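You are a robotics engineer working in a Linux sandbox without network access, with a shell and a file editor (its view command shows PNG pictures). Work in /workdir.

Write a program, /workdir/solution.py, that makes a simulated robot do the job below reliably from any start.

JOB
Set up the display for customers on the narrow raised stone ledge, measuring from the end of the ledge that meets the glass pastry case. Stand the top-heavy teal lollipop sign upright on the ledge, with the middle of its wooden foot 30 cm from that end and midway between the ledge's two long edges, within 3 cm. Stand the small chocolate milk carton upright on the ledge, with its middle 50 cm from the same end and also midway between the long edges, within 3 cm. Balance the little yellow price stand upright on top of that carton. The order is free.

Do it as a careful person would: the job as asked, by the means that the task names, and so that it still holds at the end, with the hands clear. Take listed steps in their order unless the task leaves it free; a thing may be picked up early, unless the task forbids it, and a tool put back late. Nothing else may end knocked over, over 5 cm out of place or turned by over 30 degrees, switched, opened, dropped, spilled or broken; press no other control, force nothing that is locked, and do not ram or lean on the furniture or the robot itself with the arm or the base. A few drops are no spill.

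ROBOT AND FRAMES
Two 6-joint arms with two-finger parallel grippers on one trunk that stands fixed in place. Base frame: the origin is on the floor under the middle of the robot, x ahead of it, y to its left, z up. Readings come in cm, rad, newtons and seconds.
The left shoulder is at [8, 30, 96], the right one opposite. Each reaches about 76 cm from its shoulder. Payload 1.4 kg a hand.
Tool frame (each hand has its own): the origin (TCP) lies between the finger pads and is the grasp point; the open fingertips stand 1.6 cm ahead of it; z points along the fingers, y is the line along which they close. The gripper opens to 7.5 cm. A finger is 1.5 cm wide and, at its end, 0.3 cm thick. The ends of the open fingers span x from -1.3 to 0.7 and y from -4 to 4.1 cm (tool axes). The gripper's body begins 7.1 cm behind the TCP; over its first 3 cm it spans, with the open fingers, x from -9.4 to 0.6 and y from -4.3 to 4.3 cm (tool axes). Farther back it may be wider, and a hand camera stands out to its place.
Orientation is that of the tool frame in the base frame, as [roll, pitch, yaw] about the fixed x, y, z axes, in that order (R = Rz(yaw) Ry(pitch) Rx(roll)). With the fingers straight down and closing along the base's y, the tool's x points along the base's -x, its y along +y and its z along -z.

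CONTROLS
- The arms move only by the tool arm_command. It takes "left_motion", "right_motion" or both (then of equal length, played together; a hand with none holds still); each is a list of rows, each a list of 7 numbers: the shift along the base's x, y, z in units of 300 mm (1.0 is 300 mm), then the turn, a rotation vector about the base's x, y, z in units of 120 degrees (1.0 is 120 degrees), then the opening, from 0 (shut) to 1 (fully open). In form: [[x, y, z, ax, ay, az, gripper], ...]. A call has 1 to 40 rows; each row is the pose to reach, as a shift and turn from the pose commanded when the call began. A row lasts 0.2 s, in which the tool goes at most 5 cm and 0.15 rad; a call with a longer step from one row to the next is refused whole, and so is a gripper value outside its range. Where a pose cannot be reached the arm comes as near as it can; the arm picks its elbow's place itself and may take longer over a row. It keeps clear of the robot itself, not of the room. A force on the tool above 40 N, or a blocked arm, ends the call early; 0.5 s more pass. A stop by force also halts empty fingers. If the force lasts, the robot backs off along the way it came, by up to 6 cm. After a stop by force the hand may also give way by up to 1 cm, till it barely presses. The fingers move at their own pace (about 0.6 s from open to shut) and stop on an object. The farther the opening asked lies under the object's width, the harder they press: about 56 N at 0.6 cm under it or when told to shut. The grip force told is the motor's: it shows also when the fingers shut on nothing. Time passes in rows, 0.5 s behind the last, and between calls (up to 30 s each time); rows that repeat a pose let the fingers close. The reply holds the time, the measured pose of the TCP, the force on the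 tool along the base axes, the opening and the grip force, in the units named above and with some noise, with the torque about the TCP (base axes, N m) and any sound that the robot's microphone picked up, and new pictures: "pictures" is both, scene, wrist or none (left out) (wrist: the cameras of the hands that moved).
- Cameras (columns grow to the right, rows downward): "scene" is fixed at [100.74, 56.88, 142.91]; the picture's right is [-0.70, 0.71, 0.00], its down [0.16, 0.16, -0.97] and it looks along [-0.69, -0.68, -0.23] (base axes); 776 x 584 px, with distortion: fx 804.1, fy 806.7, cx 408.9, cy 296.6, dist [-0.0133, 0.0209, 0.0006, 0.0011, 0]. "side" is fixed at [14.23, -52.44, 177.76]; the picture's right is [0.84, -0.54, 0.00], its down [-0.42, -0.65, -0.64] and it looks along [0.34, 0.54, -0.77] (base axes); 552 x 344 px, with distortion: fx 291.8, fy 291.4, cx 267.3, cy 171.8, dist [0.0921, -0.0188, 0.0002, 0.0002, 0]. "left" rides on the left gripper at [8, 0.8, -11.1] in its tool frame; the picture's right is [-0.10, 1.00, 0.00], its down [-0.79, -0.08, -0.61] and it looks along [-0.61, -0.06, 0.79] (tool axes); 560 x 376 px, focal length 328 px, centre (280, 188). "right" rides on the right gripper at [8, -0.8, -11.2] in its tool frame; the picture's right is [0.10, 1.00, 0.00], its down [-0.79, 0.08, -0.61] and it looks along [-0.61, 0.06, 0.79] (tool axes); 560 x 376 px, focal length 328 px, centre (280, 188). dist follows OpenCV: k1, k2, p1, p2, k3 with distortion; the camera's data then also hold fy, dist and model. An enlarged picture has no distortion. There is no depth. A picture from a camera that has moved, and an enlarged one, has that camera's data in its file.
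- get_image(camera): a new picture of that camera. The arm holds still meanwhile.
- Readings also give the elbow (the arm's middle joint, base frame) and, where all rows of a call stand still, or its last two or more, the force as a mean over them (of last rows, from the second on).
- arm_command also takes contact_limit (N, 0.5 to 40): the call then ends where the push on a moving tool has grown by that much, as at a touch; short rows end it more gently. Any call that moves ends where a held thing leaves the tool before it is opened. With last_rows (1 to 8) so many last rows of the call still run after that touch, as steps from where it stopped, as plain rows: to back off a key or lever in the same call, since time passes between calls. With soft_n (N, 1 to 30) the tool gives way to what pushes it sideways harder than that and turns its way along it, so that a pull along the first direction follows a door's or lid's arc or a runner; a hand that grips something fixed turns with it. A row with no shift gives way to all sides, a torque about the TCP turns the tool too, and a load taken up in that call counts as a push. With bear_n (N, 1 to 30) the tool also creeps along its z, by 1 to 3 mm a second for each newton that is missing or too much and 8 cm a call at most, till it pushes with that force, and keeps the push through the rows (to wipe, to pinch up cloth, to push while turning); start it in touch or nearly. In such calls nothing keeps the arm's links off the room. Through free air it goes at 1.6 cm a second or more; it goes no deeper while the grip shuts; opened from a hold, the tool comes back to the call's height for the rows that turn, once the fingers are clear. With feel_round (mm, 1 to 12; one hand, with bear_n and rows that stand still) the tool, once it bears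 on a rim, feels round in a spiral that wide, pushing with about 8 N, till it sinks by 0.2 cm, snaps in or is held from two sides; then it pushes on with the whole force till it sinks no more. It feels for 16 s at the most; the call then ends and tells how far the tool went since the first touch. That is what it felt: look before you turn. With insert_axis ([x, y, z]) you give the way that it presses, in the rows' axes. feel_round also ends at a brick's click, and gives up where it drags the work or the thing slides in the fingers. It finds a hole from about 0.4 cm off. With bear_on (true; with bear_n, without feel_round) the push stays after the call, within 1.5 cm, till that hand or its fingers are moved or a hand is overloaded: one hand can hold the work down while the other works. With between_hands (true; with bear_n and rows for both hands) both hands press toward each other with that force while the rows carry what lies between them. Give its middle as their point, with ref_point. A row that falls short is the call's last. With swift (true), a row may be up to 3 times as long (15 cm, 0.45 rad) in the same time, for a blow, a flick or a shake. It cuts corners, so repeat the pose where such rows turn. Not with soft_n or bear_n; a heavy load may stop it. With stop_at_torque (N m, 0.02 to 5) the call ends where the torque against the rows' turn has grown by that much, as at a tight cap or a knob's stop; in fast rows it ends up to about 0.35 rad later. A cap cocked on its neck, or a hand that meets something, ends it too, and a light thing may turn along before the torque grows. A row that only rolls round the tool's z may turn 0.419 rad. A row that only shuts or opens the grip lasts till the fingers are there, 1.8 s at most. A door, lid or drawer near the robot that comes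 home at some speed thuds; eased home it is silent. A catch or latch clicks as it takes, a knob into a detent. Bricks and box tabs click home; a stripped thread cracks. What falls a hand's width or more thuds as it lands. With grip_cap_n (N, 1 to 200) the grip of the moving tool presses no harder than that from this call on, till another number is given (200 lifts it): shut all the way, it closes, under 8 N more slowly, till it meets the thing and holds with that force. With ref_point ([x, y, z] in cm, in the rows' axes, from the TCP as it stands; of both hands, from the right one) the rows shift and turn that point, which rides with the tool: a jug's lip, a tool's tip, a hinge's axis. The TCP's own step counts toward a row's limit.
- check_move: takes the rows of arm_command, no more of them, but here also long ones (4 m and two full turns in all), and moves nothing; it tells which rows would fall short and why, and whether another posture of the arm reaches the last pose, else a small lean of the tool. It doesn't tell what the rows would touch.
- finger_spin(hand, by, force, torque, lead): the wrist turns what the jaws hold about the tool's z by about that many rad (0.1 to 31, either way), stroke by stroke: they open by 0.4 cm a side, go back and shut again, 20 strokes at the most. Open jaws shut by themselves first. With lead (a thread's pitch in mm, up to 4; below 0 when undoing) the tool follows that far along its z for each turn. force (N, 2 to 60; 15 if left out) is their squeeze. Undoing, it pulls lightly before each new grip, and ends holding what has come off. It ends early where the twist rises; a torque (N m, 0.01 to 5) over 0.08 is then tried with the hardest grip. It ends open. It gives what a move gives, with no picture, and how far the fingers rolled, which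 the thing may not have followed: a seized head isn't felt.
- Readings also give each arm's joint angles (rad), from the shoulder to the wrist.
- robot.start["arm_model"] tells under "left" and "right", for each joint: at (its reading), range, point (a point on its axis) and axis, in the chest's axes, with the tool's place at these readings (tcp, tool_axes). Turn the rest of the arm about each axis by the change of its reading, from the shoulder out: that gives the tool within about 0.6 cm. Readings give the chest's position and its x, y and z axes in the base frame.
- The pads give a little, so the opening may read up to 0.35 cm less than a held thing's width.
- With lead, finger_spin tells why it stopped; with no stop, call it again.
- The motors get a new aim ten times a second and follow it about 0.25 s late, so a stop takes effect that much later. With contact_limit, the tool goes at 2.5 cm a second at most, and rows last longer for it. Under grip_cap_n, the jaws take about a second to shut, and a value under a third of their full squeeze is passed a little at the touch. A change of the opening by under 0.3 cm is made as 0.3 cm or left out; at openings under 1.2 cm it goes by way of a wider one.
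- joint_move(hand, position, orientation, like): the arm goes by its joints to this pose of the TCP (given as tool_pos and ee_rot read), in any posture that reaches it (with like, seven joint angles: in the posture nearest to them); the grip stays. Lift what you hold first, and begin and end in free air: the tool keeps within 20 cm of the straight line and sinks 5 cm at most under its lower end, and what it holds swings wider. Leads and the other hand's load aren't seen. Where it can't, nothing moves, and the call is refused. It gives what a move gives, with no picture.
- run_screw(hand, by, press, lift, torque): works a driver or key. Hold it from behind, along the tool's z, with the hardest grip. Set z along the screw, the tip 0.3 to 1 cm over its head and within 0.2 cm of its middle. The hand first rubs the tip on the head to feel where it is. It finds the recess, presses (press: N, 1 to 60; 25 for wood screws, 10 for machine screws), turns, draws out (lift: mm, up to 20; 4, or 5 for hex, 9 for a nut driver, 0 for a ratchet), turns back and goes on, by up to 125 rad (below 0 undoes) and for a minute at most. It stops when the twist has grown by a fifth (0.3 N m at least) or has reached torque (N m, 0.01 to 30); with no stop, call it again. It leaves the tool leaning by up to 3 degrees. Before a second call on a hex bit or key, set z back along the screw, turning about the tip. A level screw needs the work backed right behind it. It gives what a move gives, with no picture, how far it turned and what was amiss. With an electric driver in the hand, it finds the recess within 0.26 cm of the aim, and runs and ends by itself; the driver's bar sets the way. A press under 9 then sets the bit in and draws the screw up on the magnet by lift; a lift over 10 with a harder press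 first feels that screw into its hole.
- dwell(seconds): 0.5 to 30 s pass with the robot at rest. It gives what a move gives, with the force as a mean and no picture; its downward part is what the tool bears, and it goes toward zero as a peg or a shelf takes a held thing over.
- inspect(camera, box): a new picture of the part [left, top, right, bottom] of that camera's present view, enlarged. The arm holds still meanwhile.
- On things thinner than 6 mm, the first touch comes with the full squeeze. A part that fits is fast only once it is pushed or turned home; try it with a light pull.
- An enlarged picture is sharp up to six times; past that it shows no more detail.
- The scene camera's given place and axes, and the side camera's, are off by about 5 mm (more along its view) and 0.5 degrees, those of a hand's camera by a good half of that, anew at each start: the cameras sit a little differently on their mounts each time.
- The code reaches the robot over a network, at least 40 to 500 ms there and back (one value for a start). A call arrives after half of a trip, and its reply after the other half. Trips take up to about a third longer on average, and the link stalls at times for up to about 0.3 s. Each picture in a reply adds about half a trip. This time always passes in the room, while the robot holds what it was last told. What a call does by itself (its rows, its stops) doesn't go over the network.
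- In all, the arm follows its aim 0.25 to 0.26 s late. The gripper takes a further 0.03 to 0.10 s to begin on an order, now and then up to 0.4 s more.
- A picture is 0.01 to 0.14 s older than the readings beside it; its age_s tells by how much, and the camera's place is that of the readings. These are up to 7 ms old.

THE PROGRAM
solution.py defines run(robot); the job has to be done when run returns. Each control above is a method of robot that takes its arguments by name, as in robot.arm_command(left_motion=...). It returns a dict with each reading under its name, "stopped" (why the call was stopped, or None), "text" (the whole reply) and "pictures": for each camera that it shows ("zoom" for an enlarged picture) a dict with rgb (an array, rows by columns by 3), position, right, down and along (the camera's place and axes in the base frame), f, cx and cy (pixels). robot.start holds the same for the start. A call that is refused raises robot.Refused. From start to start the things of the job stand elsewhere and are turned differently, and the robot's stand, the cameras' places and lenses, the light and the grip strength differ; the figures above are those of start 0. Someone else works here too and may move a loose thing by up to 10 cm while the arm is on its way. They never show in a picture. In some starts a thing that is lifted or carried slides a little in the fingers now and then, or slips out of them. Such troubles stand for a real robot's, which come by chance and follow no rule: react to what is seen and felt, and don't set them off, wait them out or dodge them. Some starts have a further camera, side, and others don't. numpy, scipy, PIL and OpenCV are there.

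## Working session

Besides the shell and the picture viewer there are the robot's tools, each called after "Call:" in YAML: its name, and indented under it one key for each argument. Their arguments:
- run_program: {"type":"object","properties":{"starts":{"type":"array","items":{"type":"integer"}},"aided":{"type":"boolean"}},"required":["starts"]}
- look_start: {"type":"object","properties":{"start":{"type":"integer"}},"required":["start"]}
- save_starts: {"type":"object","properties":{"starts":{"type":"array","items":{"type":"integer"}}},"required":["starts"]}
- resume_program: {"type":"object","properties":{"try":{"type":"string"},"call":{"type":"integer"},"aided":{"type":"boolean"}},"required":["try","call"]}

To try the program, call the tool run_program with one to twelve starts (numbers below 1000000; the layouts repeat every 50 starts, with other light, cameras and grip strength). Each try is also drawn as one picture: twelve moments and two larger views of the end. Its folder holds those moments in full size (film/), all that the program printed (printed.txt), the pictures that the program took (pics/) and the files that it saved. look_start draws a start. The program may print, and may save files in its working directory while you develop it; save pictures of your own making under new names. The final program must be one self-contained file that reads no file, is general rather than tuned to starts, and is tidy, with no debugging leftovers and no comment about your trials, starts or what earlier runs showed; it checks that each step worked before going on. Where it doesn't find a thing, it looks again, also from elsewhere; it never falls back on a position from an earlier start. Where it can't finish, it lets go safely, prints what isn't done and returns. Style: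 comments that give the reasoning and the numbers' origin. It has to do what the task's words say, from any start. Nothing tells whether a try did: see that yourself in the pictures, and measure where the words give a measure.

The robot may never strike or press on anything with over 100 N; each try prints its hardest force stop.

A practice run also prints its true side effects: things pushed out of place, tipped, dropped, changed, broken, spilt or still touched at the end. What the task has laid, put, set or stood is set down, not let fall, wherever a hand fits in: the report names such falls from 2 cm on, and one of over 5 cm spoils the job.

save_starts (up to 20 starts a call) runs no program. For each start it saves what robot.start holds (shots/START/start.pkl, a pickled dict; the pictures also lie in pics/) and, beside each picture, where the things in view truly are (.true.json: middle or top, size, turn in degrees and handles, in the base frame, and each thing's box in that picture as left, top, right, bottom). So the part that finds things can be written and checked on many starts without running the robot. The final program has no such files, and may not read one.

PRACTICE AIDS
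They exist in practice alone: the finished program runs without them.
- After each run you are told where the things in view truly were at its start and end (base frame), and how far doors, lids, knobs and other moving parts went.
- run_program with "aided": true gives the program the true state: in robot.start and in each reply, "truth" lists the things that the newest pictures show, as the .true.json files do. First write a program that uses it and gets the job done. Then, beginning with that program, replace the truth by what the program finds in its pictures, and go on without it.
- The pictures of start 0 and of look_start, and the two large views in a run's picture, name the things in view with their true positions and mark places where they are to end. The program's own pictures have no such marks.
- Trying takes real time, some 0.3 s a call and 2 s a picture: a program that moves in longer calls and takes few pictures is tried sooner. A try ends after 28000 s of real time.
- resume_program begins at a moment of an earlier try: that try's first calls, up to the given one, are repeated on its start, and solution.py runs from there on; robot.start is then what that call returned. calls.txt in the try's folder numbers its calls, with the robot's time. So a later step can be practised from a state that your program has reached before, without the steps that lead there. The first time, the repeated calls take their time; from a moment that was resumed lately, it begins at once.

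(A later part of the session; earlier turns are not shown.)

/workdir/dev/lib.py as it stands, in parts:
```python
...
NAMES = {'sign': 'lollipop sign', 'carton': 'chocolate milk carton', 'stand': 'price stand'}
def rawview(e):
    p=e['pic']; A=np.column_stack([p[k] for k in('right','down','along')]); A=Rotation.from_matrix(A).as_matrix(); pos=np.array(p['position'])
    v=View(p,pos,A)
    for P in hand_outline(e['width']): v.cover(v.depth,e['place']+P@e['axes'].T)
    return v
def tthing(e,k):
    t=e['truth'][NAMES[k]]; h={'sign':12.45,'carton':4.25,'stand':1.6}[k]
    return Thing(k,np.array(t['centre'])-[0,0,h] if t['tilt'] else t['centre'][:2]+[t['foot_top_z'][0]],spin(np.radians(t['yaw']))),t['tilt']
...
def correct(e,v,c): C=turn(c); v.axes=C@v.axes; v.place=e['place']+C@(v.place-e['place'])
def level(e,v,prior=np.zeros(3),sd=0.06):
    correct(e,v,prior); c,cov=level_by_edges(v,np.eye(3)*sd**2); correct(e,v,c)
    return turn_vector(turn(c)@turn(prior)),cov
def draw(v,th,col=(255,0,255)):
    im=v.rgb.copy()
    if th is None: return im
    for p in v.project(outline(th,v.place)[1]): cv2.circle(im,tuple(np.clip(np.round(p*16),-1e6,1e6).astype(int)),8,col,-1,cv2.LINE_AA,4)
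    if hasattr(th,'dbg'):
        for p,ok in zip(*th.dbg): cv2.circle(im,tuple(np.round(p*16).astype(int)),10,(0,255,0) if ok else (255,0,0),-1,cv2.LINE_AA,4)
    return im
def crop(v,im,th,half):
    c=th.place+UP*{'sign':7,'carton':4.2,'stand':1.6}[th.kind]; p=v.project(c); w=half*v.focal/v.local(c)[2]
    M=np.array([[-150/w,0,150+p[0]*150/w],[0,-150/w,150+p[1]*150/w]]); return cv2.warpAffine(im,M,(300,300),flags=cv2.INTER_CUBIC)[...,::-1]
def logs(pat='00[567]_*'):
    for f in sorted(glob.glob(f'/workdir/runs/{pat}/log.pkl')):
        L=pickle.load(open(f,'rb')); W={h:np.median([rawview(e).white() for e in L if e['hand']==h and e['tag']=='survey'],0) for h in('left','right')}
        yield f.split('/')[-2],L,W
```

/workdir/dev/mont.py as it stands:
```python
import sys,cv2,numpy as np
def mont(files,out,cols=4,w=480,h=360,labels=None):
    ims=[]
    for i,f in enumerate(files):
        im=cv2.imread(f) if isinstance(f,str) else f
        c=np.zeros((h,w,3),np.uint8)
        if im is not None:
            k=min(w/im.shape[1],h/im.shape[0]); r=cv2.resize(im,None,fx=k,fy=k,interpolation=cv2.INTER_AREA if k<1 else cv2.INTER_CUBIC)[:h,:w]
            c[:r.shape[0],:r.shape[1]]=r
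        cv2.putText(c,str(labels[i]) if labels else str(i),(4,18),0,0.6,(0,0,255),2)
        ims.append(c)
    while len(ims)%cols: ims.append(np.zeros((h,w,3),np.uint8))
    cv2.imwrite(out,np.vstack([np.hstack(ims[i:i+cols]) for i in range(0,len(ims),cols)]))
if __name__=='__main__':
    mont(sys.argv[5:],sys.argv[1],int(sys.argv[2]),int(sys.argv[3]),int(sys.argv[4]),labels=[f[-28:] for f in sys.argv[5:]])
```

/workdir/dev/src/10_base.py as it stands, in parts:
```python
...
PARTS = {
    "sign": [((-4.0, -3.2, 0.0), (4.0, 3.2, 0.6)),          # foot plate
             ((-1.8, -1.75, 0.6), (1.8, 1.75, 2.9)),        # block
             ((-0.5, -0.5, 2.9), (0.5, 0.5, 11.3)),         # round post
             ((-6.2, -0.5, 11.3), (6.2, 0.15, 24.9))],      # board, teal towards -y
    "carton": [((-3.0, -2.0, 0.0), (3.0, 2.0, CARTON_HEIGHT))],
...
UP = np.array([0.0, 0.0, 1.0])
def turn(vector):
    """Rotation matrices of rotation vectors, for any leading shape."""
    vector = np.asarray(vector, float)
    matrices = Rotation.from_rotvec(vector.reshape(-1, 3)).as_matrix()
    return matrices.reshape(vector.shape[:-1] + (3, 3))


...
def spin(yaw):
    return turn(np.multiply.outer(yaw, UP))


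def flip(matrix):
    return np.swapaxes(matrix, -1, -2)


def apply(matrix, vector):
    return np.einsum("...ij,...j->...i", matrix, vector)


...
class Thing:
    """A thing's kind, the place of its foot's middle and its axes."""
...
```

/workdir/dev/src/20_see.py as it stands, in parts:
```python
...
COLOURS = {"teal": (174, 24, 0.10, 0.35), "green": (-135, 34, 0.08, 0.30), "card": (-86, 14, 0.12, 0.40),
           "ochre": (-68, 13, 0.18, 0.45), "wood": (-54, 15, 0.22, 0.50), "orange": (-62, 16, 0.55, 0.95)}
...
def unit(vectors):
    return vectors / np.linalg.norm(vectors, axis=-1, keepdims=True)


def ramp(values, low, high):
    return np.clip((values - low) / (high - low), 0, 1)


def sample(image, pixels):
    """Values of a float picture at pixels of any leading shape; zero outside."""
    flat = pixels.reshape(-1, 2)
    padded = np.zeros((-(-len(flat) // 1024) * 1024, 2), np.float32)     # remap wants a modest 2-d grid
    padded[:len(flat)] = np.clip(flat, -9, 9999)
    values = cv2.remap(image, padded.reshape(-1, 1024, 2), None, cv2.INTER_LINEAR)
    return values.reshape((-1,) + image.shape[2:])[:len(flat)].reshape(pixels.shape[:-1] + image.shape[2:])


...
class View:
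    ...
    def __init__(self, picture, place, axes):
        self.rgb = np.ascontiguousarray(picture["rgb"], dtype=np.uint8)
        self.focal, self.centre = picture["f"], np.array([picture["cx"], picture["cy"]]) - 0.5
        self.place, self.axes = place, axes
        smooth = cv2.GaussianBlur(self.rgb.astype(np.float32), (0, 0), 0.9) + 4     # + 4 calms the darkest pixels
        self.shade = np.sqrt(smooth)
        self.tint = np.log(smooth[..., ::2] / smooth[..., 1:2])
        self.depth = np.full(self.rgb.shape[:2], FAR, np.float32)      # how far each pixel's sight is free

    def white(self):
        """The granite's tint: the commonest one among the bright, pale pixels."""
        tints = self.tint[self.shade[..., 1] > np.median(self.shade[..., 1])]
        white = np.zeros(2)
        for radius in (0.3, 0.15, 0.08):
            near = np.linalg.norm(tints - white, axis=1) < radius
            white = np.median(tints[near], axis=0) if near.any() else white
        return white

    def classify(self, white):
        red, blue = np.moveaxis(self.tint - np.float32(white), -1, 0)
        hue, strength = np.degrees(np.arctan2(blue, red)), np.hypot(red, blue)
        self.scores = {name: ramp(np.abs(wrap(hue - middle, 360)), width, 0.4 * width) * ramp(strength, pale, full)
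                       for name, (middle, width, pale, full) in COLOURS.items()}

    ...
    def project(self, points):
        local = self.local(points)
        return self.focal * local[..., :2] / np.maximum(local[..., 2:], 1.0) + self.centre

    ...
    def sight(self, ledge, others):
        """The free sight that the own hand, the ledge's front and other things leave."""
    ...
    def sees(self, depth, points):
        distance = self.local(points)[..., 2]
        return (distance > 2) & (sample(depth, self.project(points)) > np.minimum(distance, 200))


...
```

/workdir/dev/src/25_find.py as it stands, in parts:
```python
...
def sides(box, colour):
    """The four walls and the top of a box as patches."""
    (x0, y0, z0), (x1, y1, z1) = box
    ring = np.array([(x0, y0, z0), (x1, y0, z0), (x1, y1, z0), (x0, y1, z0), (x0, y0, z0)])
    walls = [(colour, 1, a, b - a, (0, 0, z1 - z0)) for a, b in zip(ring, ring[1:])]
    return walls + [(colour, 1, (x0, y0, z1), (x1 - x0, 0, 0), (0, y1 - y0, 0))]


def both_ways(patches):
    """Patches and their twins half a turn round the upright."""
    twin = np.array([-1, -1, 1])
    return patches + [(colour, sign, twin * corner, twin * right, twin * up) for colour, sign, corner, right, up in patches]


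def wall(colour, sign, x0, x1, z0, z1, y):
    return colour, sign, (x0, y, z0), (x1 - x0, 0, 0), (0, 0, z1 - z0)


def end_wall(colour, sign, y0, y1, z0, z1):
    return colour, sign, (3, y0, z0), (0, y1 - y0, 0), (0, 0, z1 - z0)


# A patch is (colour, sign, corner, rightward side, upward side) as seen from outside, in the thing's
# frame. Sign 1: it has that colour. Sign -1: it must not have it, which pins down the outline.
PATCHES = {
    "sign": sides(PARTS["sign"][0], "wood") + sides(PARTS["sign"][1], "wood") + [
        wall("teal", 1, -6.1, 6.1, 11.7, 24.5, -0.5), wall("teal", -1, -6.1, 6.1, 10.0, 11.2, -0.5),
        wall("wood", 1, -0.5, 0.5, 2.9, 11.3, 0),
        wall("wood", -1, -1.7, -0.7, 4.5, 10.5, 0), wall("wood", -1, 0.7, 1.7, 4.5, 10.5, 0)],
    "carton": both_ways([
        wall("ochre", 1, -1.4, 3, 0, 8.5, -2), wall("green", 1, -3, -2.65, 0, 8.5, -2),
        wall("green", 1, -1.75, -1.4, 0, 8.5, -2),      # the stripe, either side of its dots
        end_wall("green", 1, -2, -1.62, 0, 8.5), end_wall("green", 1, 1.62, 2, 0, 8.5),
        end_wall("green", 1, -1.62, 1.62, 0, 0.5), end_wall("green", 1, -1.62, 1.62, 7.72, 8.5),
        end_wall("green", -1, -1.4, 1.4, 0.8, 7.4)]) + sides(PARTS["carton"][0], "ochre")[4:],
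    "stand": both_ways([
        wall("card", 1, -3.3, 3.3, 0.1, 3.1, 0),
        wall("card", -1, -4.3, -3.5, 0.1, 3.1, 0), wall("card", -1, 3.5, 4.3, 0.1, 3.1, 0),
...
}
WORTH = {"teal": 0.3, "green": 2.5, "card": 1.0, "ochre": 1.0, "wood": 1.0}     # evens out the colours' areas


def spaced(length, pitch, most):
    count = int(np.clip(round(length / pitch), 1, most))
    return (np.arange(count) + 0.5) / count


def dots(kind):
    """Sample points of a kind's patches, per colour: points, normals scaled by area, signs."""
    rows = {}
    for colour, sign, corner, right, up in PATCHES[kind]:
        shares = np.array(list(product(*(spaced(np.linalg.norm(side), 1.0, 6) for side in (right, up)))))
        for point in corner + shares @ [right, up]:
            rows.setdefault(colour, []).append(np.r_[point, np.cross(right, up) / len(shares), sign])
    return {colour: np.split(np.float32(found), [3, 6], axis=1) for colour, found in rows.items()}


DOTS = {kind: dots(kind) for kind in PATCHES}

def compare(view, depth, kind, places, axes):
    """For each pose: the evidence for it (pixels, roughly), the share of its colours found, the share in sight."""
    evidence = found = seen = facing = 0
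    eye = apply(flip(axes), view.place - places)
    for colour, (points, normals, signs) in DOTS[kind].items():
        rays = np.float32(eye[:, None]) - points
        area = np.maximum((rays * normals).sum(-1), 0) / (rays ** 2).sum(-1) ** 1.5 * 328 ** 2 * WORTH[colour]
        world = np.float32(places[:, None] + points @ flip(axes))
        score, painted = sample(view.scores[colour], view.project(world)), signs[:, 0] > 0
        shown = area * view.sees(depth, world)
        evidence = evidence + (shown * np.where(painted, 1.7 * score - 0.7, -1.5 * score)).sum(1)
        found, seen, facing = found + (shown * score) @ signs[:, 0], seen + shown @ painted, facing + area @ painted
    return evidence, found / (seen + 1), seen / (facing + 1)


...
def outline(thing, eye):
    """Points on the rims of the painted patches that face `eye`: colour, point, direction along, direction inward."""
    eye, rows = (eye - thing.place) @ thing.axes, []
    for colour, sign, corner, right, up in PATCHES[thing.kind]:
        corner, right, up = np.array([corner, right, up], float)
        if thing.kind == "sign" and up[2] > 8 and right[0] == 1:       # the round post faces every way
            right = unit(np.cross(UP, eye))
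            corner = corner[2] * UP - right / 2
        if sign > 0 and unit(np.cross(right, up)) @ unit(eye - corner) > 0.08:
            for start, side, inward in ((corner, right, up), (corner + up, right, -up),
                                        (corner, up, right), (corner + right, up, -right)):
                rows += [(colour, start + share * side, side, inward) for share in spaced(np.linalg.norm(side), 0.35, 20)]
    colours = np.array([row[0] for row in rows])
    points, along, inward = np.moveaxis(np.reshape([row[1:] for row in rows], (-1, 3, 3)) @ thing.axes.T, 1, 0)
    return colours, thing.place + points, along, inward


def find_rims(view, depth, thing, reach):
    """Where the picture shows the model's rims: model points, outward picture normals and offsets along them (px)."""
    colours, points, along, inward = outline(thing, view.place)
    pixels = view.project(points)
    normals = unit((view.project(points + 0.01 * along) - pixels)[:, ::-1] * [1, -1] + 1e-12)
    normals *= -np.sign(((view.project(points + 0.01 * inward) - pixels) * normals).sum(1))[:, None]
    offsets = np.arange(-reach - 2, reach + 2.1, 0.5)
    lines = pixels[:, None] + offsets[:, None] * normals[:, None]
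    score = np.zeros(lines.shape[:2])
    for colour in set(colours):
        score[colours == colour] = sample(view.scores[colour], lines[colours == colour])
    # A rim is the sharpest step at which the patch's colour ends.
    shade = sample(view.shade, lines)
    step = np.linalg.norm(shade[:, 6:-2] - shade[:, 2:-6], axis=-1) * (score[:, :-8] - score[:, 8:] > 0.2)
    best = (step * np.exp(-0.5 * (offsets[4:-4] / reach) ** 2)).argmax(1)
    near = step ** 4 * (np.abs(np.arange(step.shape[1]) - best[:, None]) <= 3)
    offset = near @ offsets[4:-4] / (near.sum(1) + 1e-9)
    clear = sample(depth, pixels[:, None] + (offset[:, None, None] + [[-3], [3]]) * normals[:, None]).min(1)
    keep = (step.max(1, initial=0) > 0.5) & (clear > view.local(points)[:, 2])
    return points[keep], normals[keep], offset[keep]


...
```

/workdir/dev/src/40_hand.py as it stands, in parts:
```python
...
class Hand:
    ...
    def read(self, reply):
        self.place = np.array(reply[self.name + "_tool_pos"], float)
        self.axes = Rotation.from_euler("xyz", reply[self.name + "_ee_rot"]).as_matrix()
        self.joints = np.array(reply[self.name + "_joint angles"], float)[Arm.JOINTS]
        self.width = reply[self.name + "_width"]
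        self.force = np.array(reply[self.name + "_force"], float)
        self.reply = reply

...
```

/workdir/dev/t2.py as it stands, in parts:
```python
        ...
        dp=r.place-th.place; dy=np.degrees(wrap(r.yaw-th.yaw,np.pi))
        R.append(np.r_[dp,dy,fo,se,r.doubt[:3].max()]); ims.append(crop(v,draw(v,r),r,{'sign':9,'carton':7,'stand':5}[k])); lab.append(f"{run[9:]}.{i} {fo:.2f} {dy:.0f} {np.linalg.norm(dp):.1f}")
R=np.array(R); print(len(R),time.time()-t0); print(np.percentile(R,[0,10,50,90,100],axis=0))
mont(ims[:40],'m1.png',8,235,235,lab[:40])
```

View /workdir/dev/m1.png

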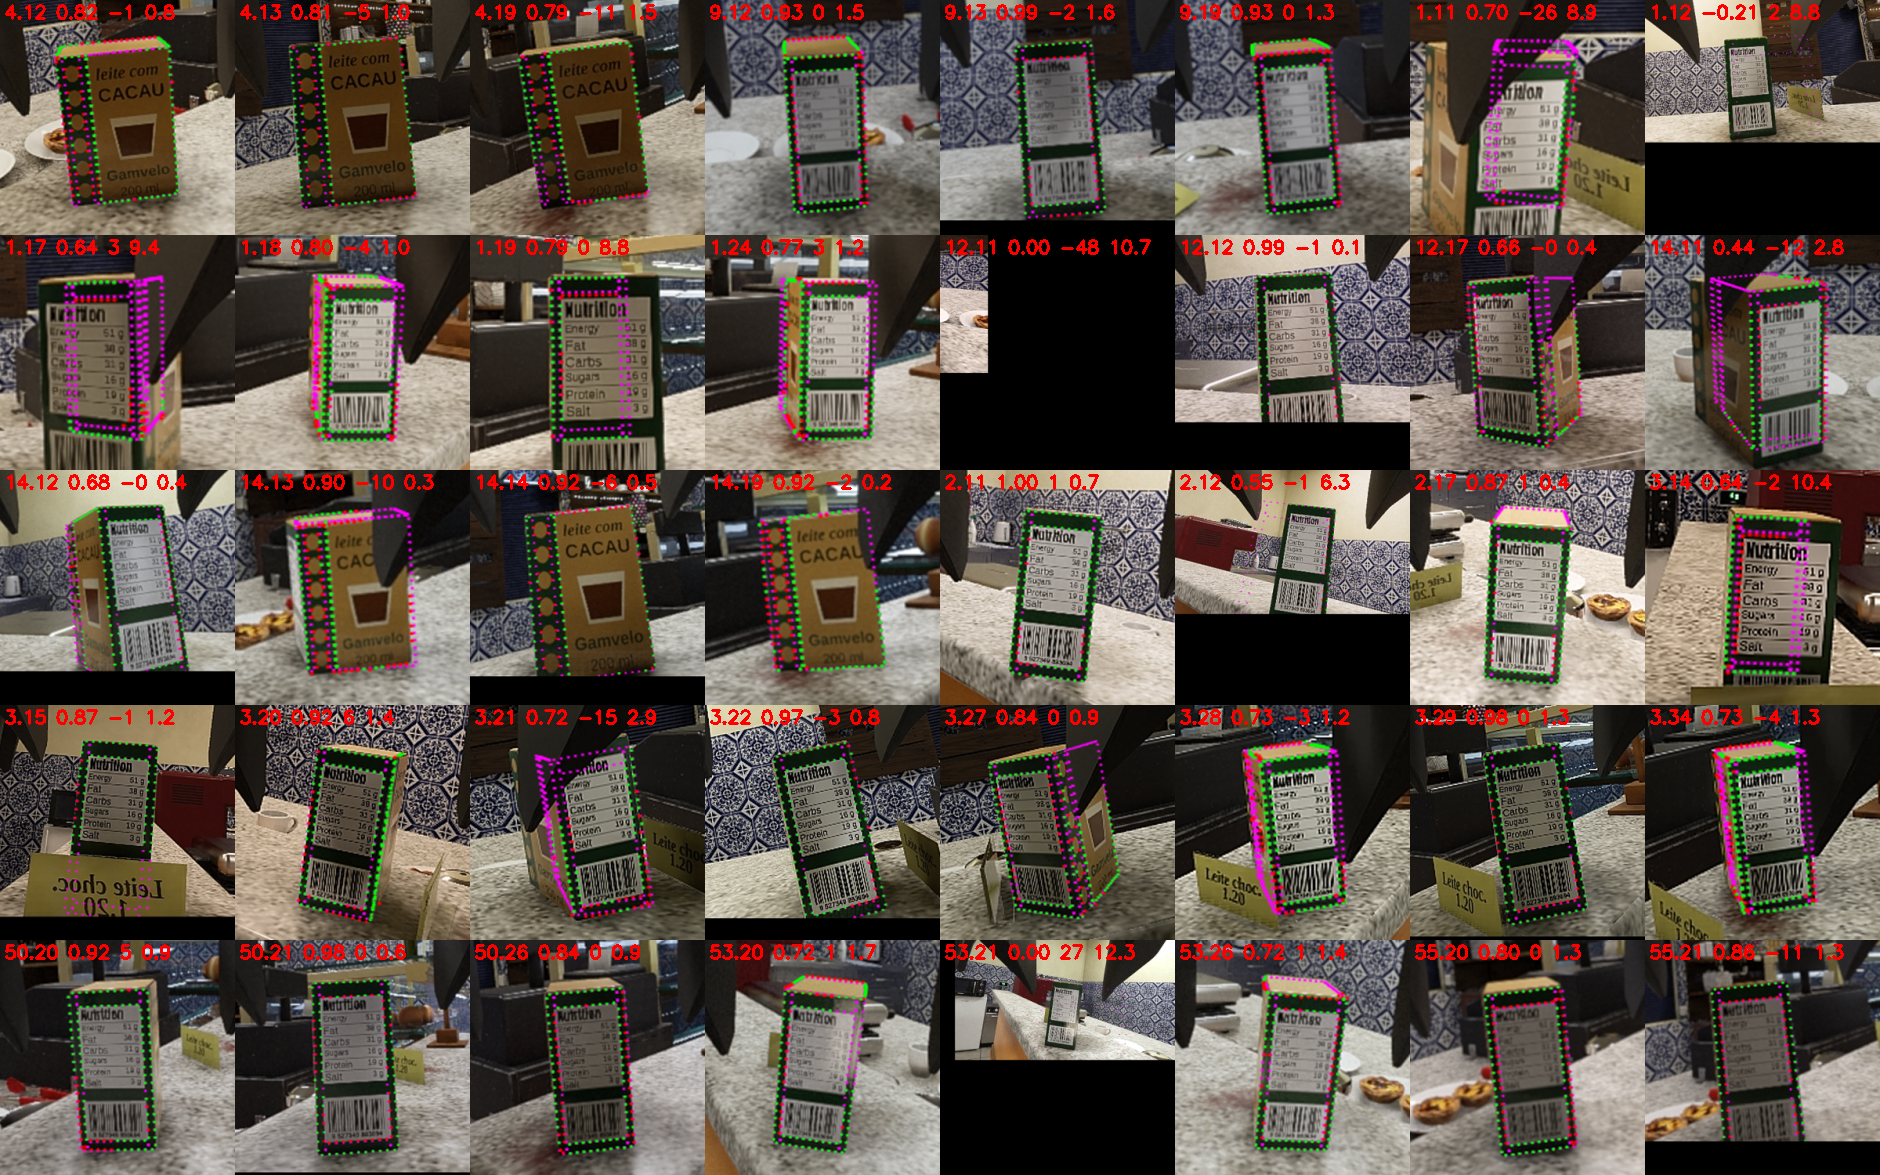

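```bash
cd /workdir/dev; cat > t3.py <<'E'
from lib import *
ims=[];lab=[]
for run,L,W in logs():
    for i,e in enumerate(L):
        if e['tag']=='carton at':
            ims.append(e['pic']['rgb'][::-1,::-1,::-1][20:376,150:410]); lab.append(run[4:]+f" {e['truth'][NAMES['carton']]['yaw']}")
mont(ims[:16],'m1.png',8,208,285,lab[:16])
E
python3 t3.py
```

```text
(no output)
```

View /workdir/dev/m1.png

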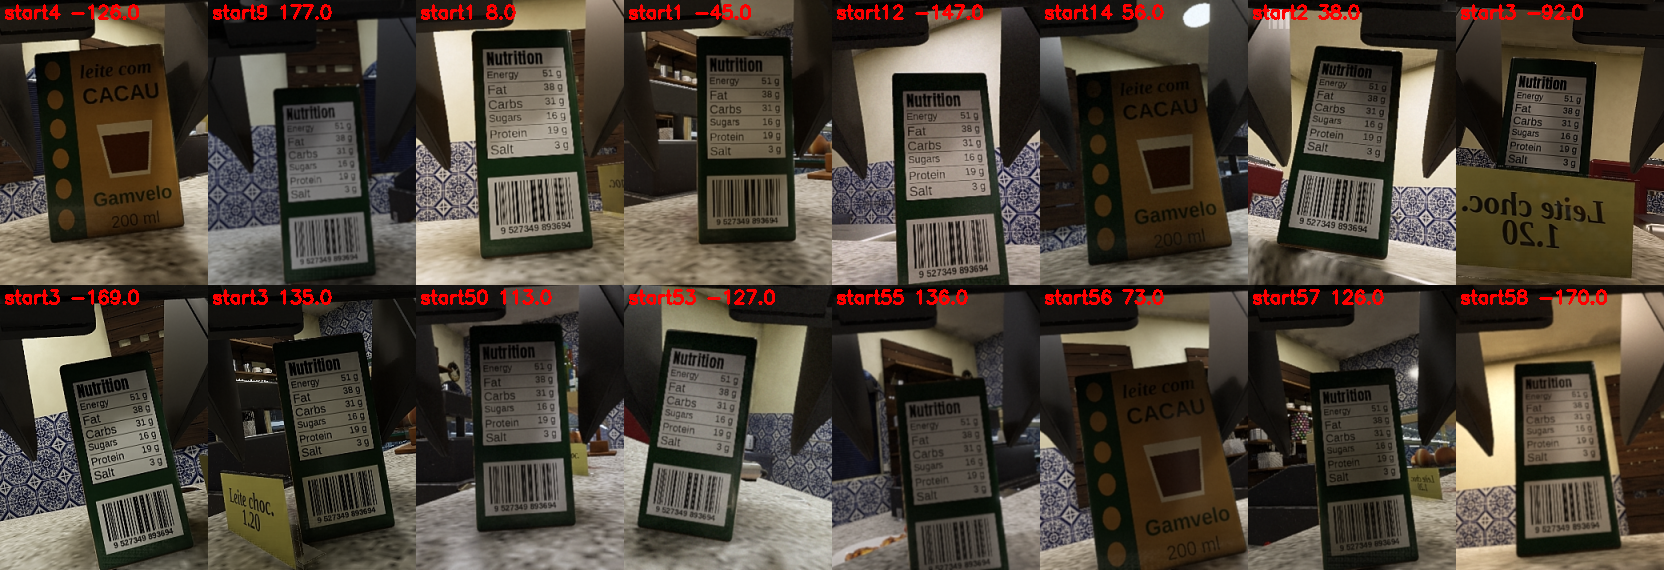

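```bash
cd /workdir/dev/src; python3 - <<'E'
s=open('25_find.py').read()
a=s.index('    "carton": both_ways(['); b=s.index('    "stand": both_ways([')
s=s[:a]+'''    "carton": both_ways([
        wall("ochre", 1, -1.4, 3, 0, 8.5, -2), wall("green", 1, -3, -1.4, 0, 8.5, -2),
        end_wall("green", 1, -2, -1.6, 0, 8.5), end_wall("green", 1, 1.6, 2, 0, 8.5),       # frame of two white labels
        end_wall("green", 1, -1.6, 1.6, 0, 0.68), end_wall("green", 1, -1.6, 1.6, 3.05, 3.75),
        end_wall("green", 1, -1.6, 1.6, 7.82, 8.5),
        end_wall("green", -1, -1.4, 1.4, 0.9, 2.8), end_wall("green", -1, -1.4, 1.4, 4.0, 7.6)])
    + sides(PARTS["carton"][0], "ochre")[4:],
'''+s[b:]
a=s.index('def compare('); b=s.index('def find_rims(')
s=s[:a]+'''def compare(view, depth, kind, places, axes, slack=0):
    """For each pose: the evidence for it (pixels, roughly), the share of its colours found, the share in sight.

    With `slack`, a colour counts as found, or as absent, if it is so within that many pixels.
    """
    evidence = found = seen = facing = 0
    eye = np.float32(apply(flip(axes), view.place - places))
    brush = np.ones((2 * round(slack * view.focal / 328) + 1,) * 2, np.uint8)
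    for (colour, sign), (points, normals) in DOTS[kind].items():
        rays = eye[:, None] - points
        area = np.maximum((rays * normals).sum(-1), 0) / (rays ** 2).sum(-1) ** 1.5 * 328 ** 2 * WORTH[colour]
        world = places[:, None] + points @ flip(axes)
        score = sample((cv2.dilate if sign > 0 else cv2.erode)(view.scores[colour], brush), view.project(world))
        shown = area * view.sees(depth, world)
        evidence = evidence + (shown * (1.7 * score - 0.7 if sign > 0 else -1.5 * score)).sum(1)
        found = found + sign * (shown * score).sum(1)
        if sign > 0:
            seen, facing = seen + shown.sum(1), facing + area.sum(1)
    return evidence, found / (seen + 1), seen / (facing + 1)


def search(sights, kind, places, axes, steps):
    """The pose with the most evidence, climbed to from the best seeds by ever smaller random steps."""
    random = np.random.default_rng(1)

    def evidence(places, axes, slack):
        return sum(compare(view, depth, kind, places, axes, slack)[0] for view, depth in sights)

    value = evidence(places, axes, 5)
    for scale, climbers, slack in ((1, 50, 4), (0.8, 40, 2), (0.6, 30, 1), (0.4, 15, 0), (0.3, 8, 0), (0.15, 5, 0)):
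        best = np.argsort(-value)[:climbers]
        tries = random.normal(size=(climbers, 40, 6)) * scale * steps
        tries[:, 0] = 0
        places, axes = places[best, None] + tries[..., :3], turn(tries[..., 3:]) @ axes[best, None]
        value = evidence(places.reshape(-1, 3), axes.reshape(-1, 3, 3), slack).reshape(climbers, -1)
        chosen = np.arange(climbers), value.argmax(1)
        places, axes, value = places[chosen], axes[chosen], value[chosen]
    return Thing(kind, places[value.argmax()], axes[value.argmax()])


def outline(view, thing):
    """Points where the model's colours end in the picture: colour, point, outward normal in the picture."""
    eye = (view.place - thing.place) @ thing.axes
    canvas = np.zeros(view.depth.shape, np.uint8)
    colours, rows = [], [np.zeros((0, 3, 3))]
    for colour, sign, corner, right, up in PATCHES[thing.kind]:
        if (colour, sign, corner, right, up) == POST:       # being round, it faces every way
            right = unit(np.cross(UP, eye))
            corner = corner[2] * UP - right / 2
        if sign > 0 and np.cross(right, up) @ (eye - corner) > 0:
            ring = thing.place + (corner + np.array([[0, 0], [1, 0], [1, 1], [0, 1]]) @ [right, up]) @ thing.axes.T
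            cv2.fillConvexPoly(canvas, np.int32(view.project(ring) * 16), list(COLOURS).index(colour) + 1, shift=4)
            for start, side, inward in zip(ring, np.roll(ring, -1, 0) - ring, np.roll(ring, 1, 0) - ring):
                points = start + spaced(np.linalg.norm(side), 0.35, 20)[:, None] * side
                rows.append(np.stack([points, points + 0.01 * side, points + 0.01 * inward], 1))
                colours += [colour] * len(points)
    rows, colours = np.concatenate(rows), np.array(colours)
    pixels, along, inward = np.moveaxis(view.project(rows), 1, 0)
    normals = unit((along - pixels)[:, ::-1] * [1, -1] + 1e-12)
    normals *= -np.sign(((inward - pixels) * normals).sum(1))[:, None]
    keep = np.zeros(len(rows), bool)
    for colour in set(colours):
        painted = sample(np.float32(canvas == list(COLOURS).index(colour) + 1), pixels + [[[-2.5]], [[2.5]]] * normals)
        keep |= (colours == colour) & (painted[0] > 0.9) & (painted[1] < 0.1)
    return colours[keep], rows[keep, 0], normals[keep]


'''+s[b:]
s=s.replace('''    colours, points, along, inward = outline(thing, view.place)
    pixels = view.project(points)
    normals = unit((view.project(points + 0.01 * along) - pixels)[:, ::-1] * [1, -1] + 1e-12)
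    normals *= -np.sign(((view.project(points + 0.01 * inward) - pixels) * normals).sum(1))[:, None]
''','''    colours, points, normals = outline(view, thing)
    pixels = view.project(points)
''')
s=s.replace('''            rows.setdefault(colour, []).append(np.r_[point, np.cross(right, up) / len(shares), sign])
    return {colour: np.split(np.float32(found), [3, 6], axis=1) for colour, found in rows.items()}''','''            rows.setdefault((colour, sign), []).append([point, np.cross(right, up) / len(shares)])
    return {key: np.float32(found).swapaxes(0, 1) for key, found in rows.items()}''').replace('per colour: points, normals scaled by area, signs.','per colour and sign: points, and normals scaled by area.')
s=s.replace('''PATCHES = {''','''POST = wall("wood", 1, -0.5, 0.5, 2.9, 11.3, 0)
PATCHES = {''').replace('''        wall("wood", 1, -0.5, 0.5, 2.9, 11.3, 0),
        wall("wood", -1''','''        POST, wall("wood", -1''')
s=s.replace('''    for colour, sign, corner, right, up in PATCHES[thing.kind]:
        if (colour, sign, corner, right, up) == POST:''','''    for patch in PATCHES[thing.kind]:
        colour, sign, corner, right, up = patch
        if patch is POST:''')
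open('25_find.py','w').write(s)
s=open('20_see.py').read()
s=s.replace("np.zeros((-(-len(flat) // 1024) * 1024, 2), np.float32)","np.zeros(((len(flat) // 1024 + 1) * 1024, 2), np.float32)")
open('20_see.py','w').write(s)
E
cd ..; sed -i 's/outline(th,v.place)\[1\]/outline(v,th)[1]/' lib.py
python3 - <<'E'
s=open('/workdir/dev/t2.py').read()
s=s.replace("R.append(","FIT.append((v,r,fo,se,dp)); R.append(").replace("ims=[];","FIT=[];ims=[];")
s+='''
if len(sys.argv)>2:
    faces=eval(sys.argv[2]); out=[]
    for o,u,w in faces:
        o,u,w=map(np.array,(o,u,w)); acc=[]; nn=unit(np.cross(w,u))
        for v,th,fo,se,dp in FIT:
            for A in ([th.axes] if th.kind=='sign' else [th.axes,th.axes@spin(np.pi)]):
                if fo<.6 or np.linalg.norm(dp)>2 or unit((v.place-th.place)@A-o-u/2-w/2)@nn<.3: continue
                lu,lw=np.linalg.norm(u),np.linalg.norm(w); a,b=np.meshgrid(np.arange(-1,lu+1,.02)/lu,np.arange(-1,lw+1,.02)/lw)
                acc.append(sample(v.rgb.astype(np.float32),v.project(th.place+(o+a[...,None]*u+b[...,None]*w)@A.T)))
        im=np.clip(np.median(acc,0)*1.5,0,255).astype(np.uint8); print(len(acc))
        im[::50,::5]=255; im[::5,::50]=255; out.append(im)
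    H=max(i.shape[0] for i in out); cv2.imwrite('m2.png',np.hstack([np.pad(i,((0,H-i.shape[0]),(0,0),(0,0))) for i in out])[...,::-1])
'''
s=s.replace("mont(ims[:40],'m1.png',8,235,235,lab[:40])","o=np.argsort(-np.maximum(np.linalg.norm(R[:,:3],axis=1),np.abs(R[:,3])/5))[:16]; mont([ims[j] for j in o],'m1.png',8,235,235,[lab[j] for j in o])")
open('/workdir/dev/t2.py','w').write(s)
E
python3 t2.py '^carton (look|after|pre)$' '[((-3,-2,8.5),(6,0,0),(0,0,-8.5)),((3,-2,8.5),(0,4,0),(0,0,-8.5))]'; python3 -c "
import cv2,numpy as np
a,b=cv2.imread('m1.png'),cv2.imread('m2.png'); cv2.imwrite('m1.png',np.vstack([a,np.pad(b,((0,0),(0,a.shape[1]-b.shape[1]),(0,0)))]))"
```

```text
50 18.393641233444214
[[ -8.23  -9.01  -0.98 -24.94   0.13   0.59   0.06]
 [ -0.63  -0.99  -0.65 -11.95   0.49   0.77   0.07]
 [  0.12  -0.12   0.27  -0.07   0.69   0.98   0.1 ]
 [  1.03   0.84   1.21   4.16   0.9    1.     0.18]
 [  2.14   4.31   1.76   9.47   1.     1.     1.75]]
3
33
```

View /workdir/dev/m1.png

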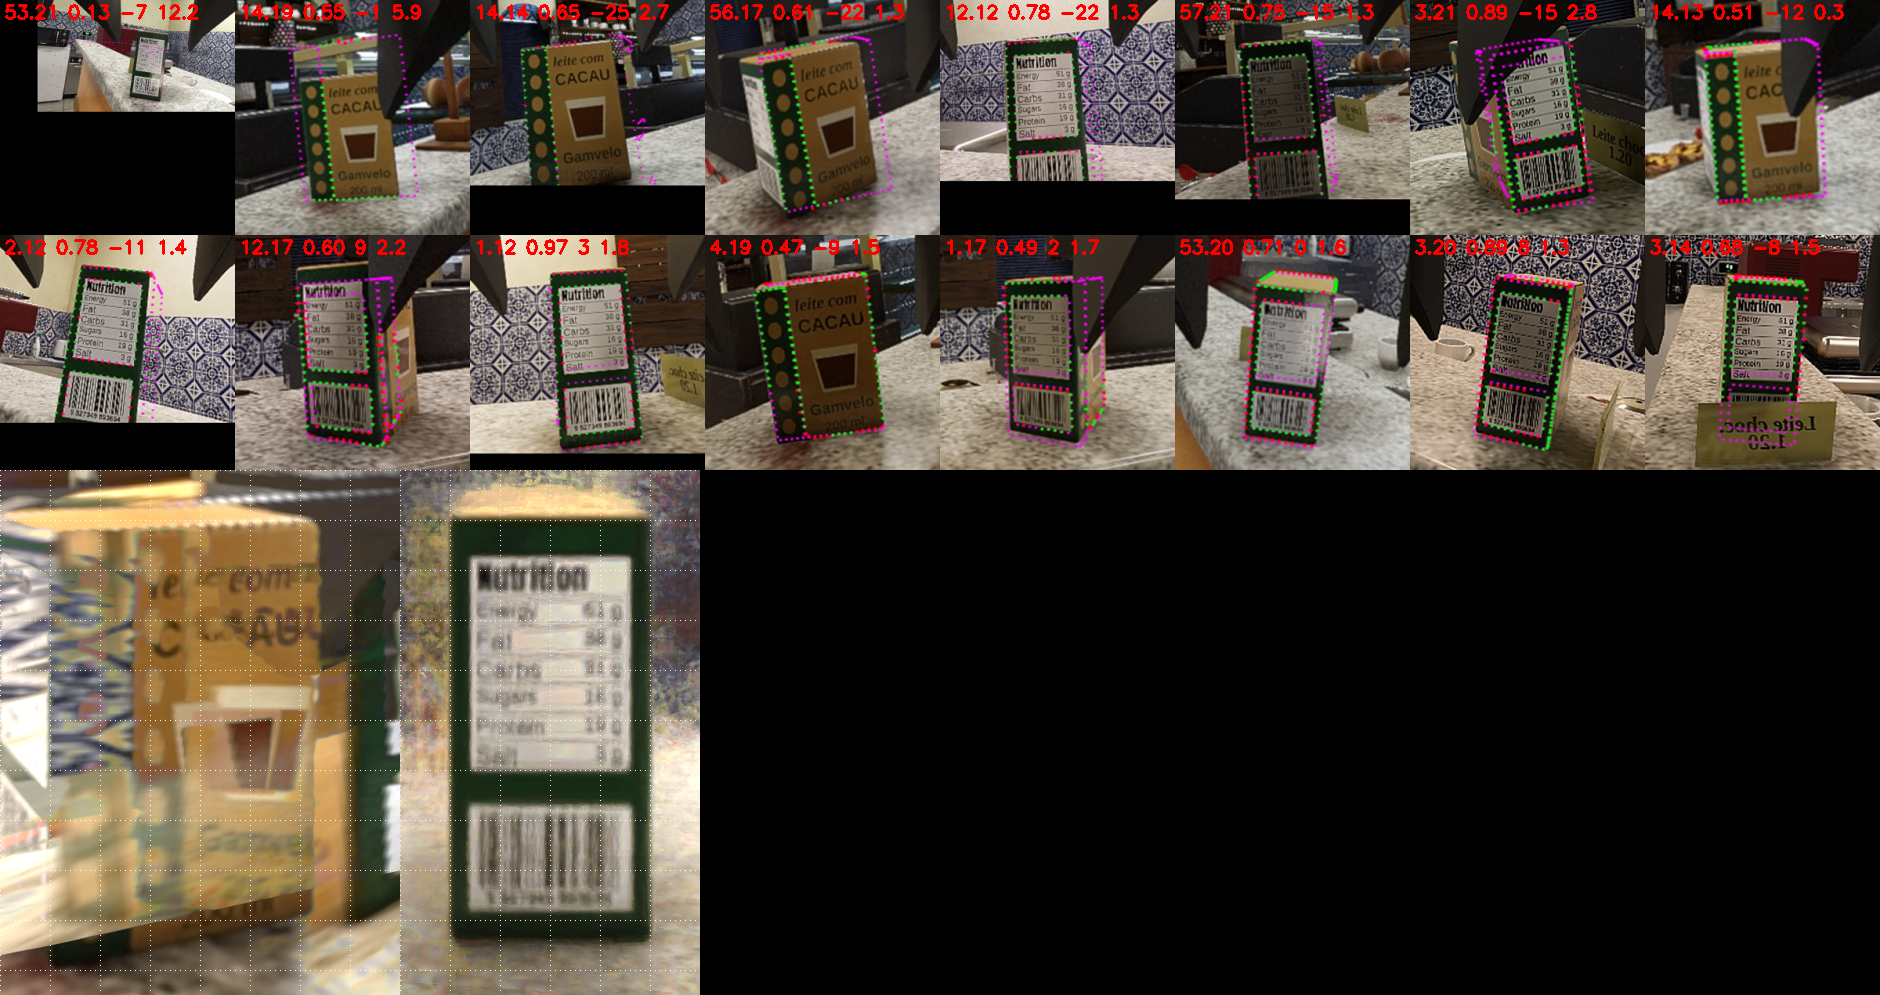

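```bash
cd /workdir/dev; cat >> lib.py <<'E'
PAL=dict(teal=(0,255,255),green=(0,255,0),card=(255,255,0),ochre=(0,80,255),wood=(255,0,0),orange=(255,0,255))
def cmap(v): return np.clip(sum(v.scores[k][...,None]*np.array(c) for k,c in PAL.items()),0,255).astype(np.uint8)
def get(run,i):
    r,L,W=next(logs('*_start%s'%run if isinstance(run,int) else run)); e=L[i]
    if 'zoom' in e['tag']: c,_=level(L[i-1],rawview(L[i-1])); v=rawview(e); correct(e,v,c)
    else: v=rawview(e); level(e,v)
    v.classify(W[e['hand']]); return e,v
E
cat > t3.py <<'E'
from lib import *
ims=[[],[]]
for run,i in eval(sys.argv[1]):
    e,v=get(run,i); k=e['tag'].split()[0]; th=tthing(e,k)[0]
    ims[0].append(crop(v,v.rgb,th,8)); ims[1].append(crop(v,cmap(v),th,8))
mont(ims[0]+ims[1],'m1.png',len(ims[0]),235,235,['']*99)
E
python3 t3.py '[(53,21),(14,19),(14,14),(56,17),(12,12),(57,21),("005_start4",19),(53,20)]'
```

```text
(no output)
```

View /workdir/dev/m1.png

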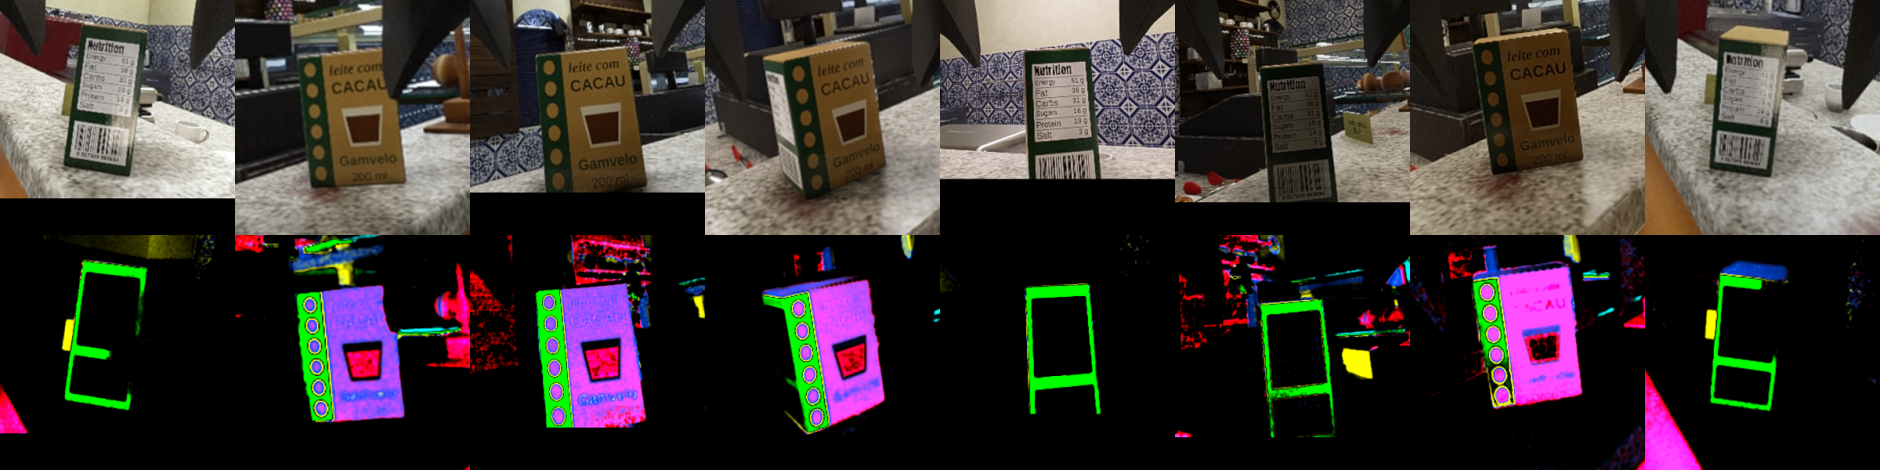

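```bash
cd /workdir/dev/src; python3 - <<'E'
s=open('25_find.py').read()
a=s.index('    "carton": both_ways(['); b=s.index('    "stand": both_ways([')
s=s[:a]+'''    "carton": both_ways([
        wall("ochre", 1, -1.4, 3, 0, 8.5, -2),
        wall("green", 1, -3, -2.6, 0, 8.5, -2), wall("green", 0, -2.6, -1.8, 0, 8.5, -2),    # stripe with dots
        wall("green", 1, -1.8, -1.4, 0, 8.5, -2),
        end_wall("green", 1, -2, -1.6, 0, 8.5), end_wall("green", 1, 1.6, 2, 0, 8.5),        # frame of two labels
        end_wall("green", 1, -1.6, 1.6, 0, 0.7), end_wall("green", 1, -1.6, 1.6, 2.8, 3.5),
        end_wall("green", 1, -1.6, 1.6, 7.75, 8.5),
        end_wall("green", -1, -1.5, 1.5, 0.8, 2.7), end_wall("green", -1, -1.5, 1.5, 3.6, 7.65),
        end_wall("green", -1, -2, 2, 8.6, 9.2), end_wall("green", -1, -2, 2, -0.7, -0.1)])
    + sides(PARTS["carton"][0], "ochre")[4:],
'''+s[b:]
s=s.replace("Sign -1: it must not have it, which pins down the outline.","Sign 0: mostly so. Sign -1: it must not have it, which pins down the outline.")
a=s.index('def spaced('); b=s.index('def compare(')
s=s[:a]+'''def dots(kind, pitch):
    """Scattered points on a kind's patches, per colour and sign: points, and normals scaled by area."""
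    random, rows = np.random.default_rng(0), {}
    for colour, sign, corner, right, up in PATCHES[kind]:
        counts = [int(np.clip(round(np.linalg.norm(side) / pitch), 1, 6 / pitch)) for side in (right, up)]
        cells = np.array(list(product(*map(range, counts))))
        for point in corner + (cells + random.random(cells.shape)) / counts @ [right, up]:
            rows.setdefault((colour, sign), []).append([point, np.cross(right, up) / len(cells)])
    return {(colour, sign): np.float32(found).swapaxes(0, 1) for (colour, sign), found in rows.items() if sign}


DOTS = {(kind, fine): dots(kind, 0.45 if fine else 1.0) for kind in PATCHES for fine in (False, True)}


'''+s[b:]
s=s.replace("DOTS[kind].items()","DOTS[kind, slack == 0].items()")
s=s.replace("1.7 * score - 0.7","2 * score - 1")
s=s.replace("if sign > 0 and np.cross(right, up) @ (eye","if sign >= 0 and np.cross(right, up) @ (eye")
s=s.replace("""                points = start + spaced(np.linalg.norm(side), 0.35, 20)[:, None] * side
""","""                count = int(min(np.linalg.norm(side) / 0.35 + 1, 20))
                points = start + np.outer((np.arange(count) + 0.5) / count, side)
""")
s=s.replace('"green": 2.5','"green": 2.0')
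s=s.replace("((1, 50, 4), (0.8, 40, 2), (0.6, 30, 1), (0.4, 15, 0), (0.3, 8, 0), (0.15, 5, 0))","((1, 50, 3), (0.8, 40, 2), (0.6, 30, 1), (0.5, 12, 0), (0.35, 8, 0), (0.25, 4, 0), (0.15, 4, 0))").replace("evidence(places, axes, 5)","evidence(places, axes, 4)")
open('25_find.py','w').write(s)
E
cd ..; python3 t2.py '^carton (look|after|pre)$'
```

```text
50 25.526697635650635
[[ -6.98  -9.6   -0.93 -77.52   0.     0.     0.05]
 [ -0.24  -0.66  -0.57  -5.2    0.47   0.74   0.06]
 [  0.14  -0.11   0.25   0.22   0.59   0.99   0.09]
 [  1.02   0.68   1.23   5.81   0.78   1.     0.21]
 [  8.64   1.04   1.72  10.15   0.82   1.     3.  ]]
```

View /workdir/dev/m1.png

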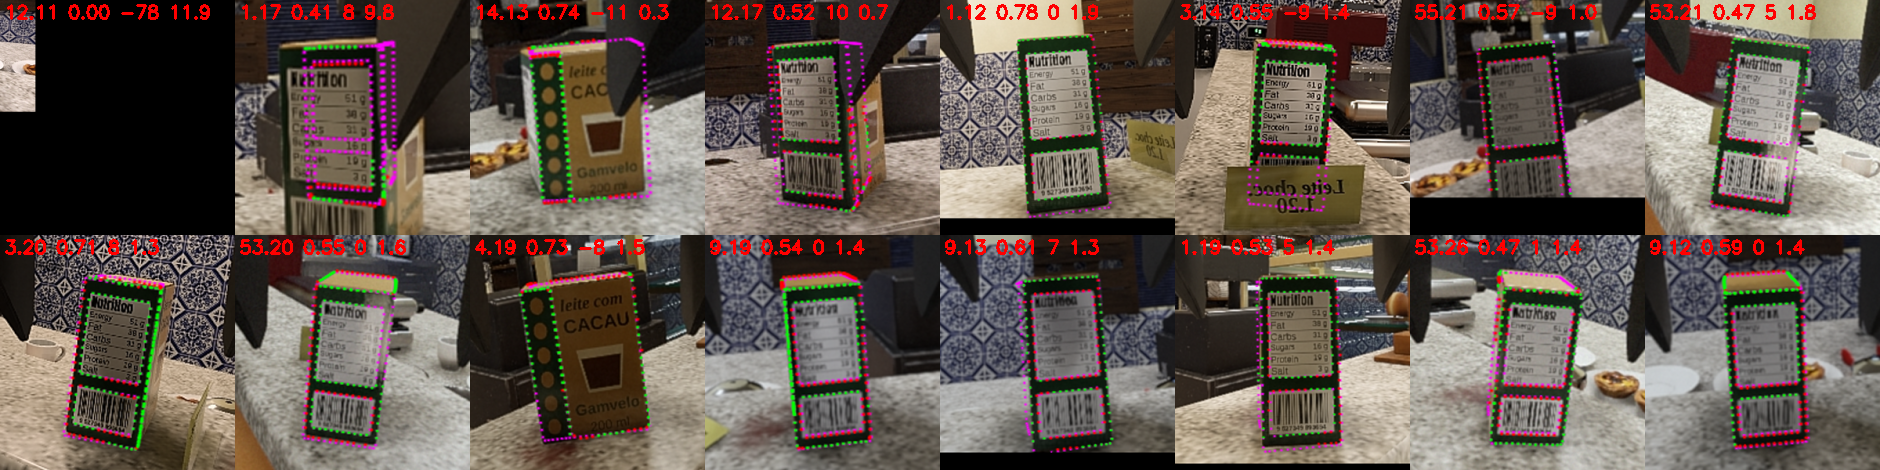

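```bash
cd /workdir/dev/src; python3 - <<'E'
s=open('20_see.py').read()
s=s.replace("        self.shade = np.sqrt(smooth)\n","        self.light = cv2.GaussianBlur((self.rgb / np.float32(255)) ** 2, (0, 0), 0.7)      # edges blur evenly in this scale\n")
s=s.replace("self.shade[..., 1] > np.median(self.shade[..., 1])","self.light[..., 1] > np.median(self.light[..., 1])")
open('20_see.py','w').write(s)
s=open('25_find.py').read()
a=s.index("    # A rim is the sharpest"); b=s.index("    clear = sample(")
s=s[:a]+'''    # A rim is the sharpest step at which the patch's colour ends.
    light = sample(view.light, lines)
    step = np.linalg.norm(light[:, 5:-3] - light[:, 3:-5], axis=-1)
    drop = score[:, :-8] - score[:, 8:]
    level = np.linalg.norm(light[:, :-8] + light[:, 8:], axis=-1) + 0.01
    merit = np.sqrt(step / level) * ramp(drop, 0.1, 0.6) * np.exp(-0.5 * (offsets[4:-4] / reach) ** 2)
    near = step ** 4 * (np.abs(np.arange(step.shape[1]) - merit.argmax(1)[:, None]) <= 3)
    offset = near @ offsets[4:-4] / (near.sum(1) + 1e-20)
'''+s[b:]
s=s.replace("(step.max(1, initial=0) > 0.5)","(merit.max(1, initial=0) > 0.1)")
s=s.replace("DOTS[kind, slack == 0]","DOTS[kind, slack <= 1]").replace("axes, slack=0):","axes, slack=1):")
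s=s.replace("((1, 50, 3), (0.8, 40, 2), (0.6, 30, 1), (0.5, 12, 0), (0.35, 8, 0), (0.25, 4, 0), (0.15, 4, 0))","((1, 60, 4), (0.8, 40, 3), (0.6, 30, 2), (0.5, 12, 1), (0.35, 8, 1), (0.25, 4, 1), (0.15, 4, 1))").replace("evidence(places, axes, 4)","evidence(places, axes, 5)")
open('25_find.py','w').write(s)
E
cd ..; sed -i 's/r.doubt\[:3\].max()\]/r.doubt[:3].max(),r.dbg[1].mean(),len(r.dbg[1])]/' t2.py; python3 t2.py '^carton (look|after|pre)$' 2>&1 | grep -v -i warn; cp m1.png m2.png; python3 t2.py '^sign (look|after|pre)$'; cp m1.png m3.png;  python3 t2.py '^stand (look|after)( zoom)?$'; python3 -c "
import cv2,numpy as np
cv2.imwrite('m1.png',np.vstack([cv2.imread('m2.png')[:235],cv2.imread('m3.png')[:235],cv2.imread('m1.png')]))"
```

```text
50 26.17146897315979
[[ -0.85  -0.72  -0.93  -8.74   0.53   0.61   0.05   0.59  89.  ]
 [ -0.36  -0.55  -0.59  -1.13   0.66   0.77   0.06   0.66 102.  ]
 [  0.12  -0.03   0.31   0.29   0.79   0.99   0.09   0.78 152.5 ]
 [  0.75   0.48   1.28   2.     0.89   1.     0.14   0.89 195.2 ]
 [  1.13   0.92   1.71  12.5    0.95   1.     0.22   0.94 250.  ]]
42 21.051304817199707
[[ -1.35  -0.59  -0.62  -1.72   0.75   0.56   0.05   0.49  42.  ]
 [ -0.91  -0.43  -0.55  -0.58   0.82   0.58   0.06   0.74  71.5 ]
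 [  0.16  -0.11   0.27  -0.03   0.95   0.64   0.06   0.88 148.  ]
 [  0.52   0.38   1.41   1.88   0.98   0.7    0.14   0.93 152.  ]
 [  1.21   0.73   2.43   3.7    0.99   0.73   0.28   0.95 155.  ]]
66 18.27491044998169
[[ -4.49  -0.56  -0.56 -11.4    0.79   0.6    0.13   0.57  21.  ]
 [ -1.12  -0.42  -0.29  -0.58   0.93   0.92   0.19   0.81  45.5 ]
 [ -0.04   0.37   0.37   0.07   0.99   1.     0.26   0.96  54.  ]
 [  0.66   1.13   0.86   0.88   1.     1.     0.43   1.    56.  ]
 [  1.22  10.83   1.85  43.67   1.     1.     1.61   1.    56.  ]]
```

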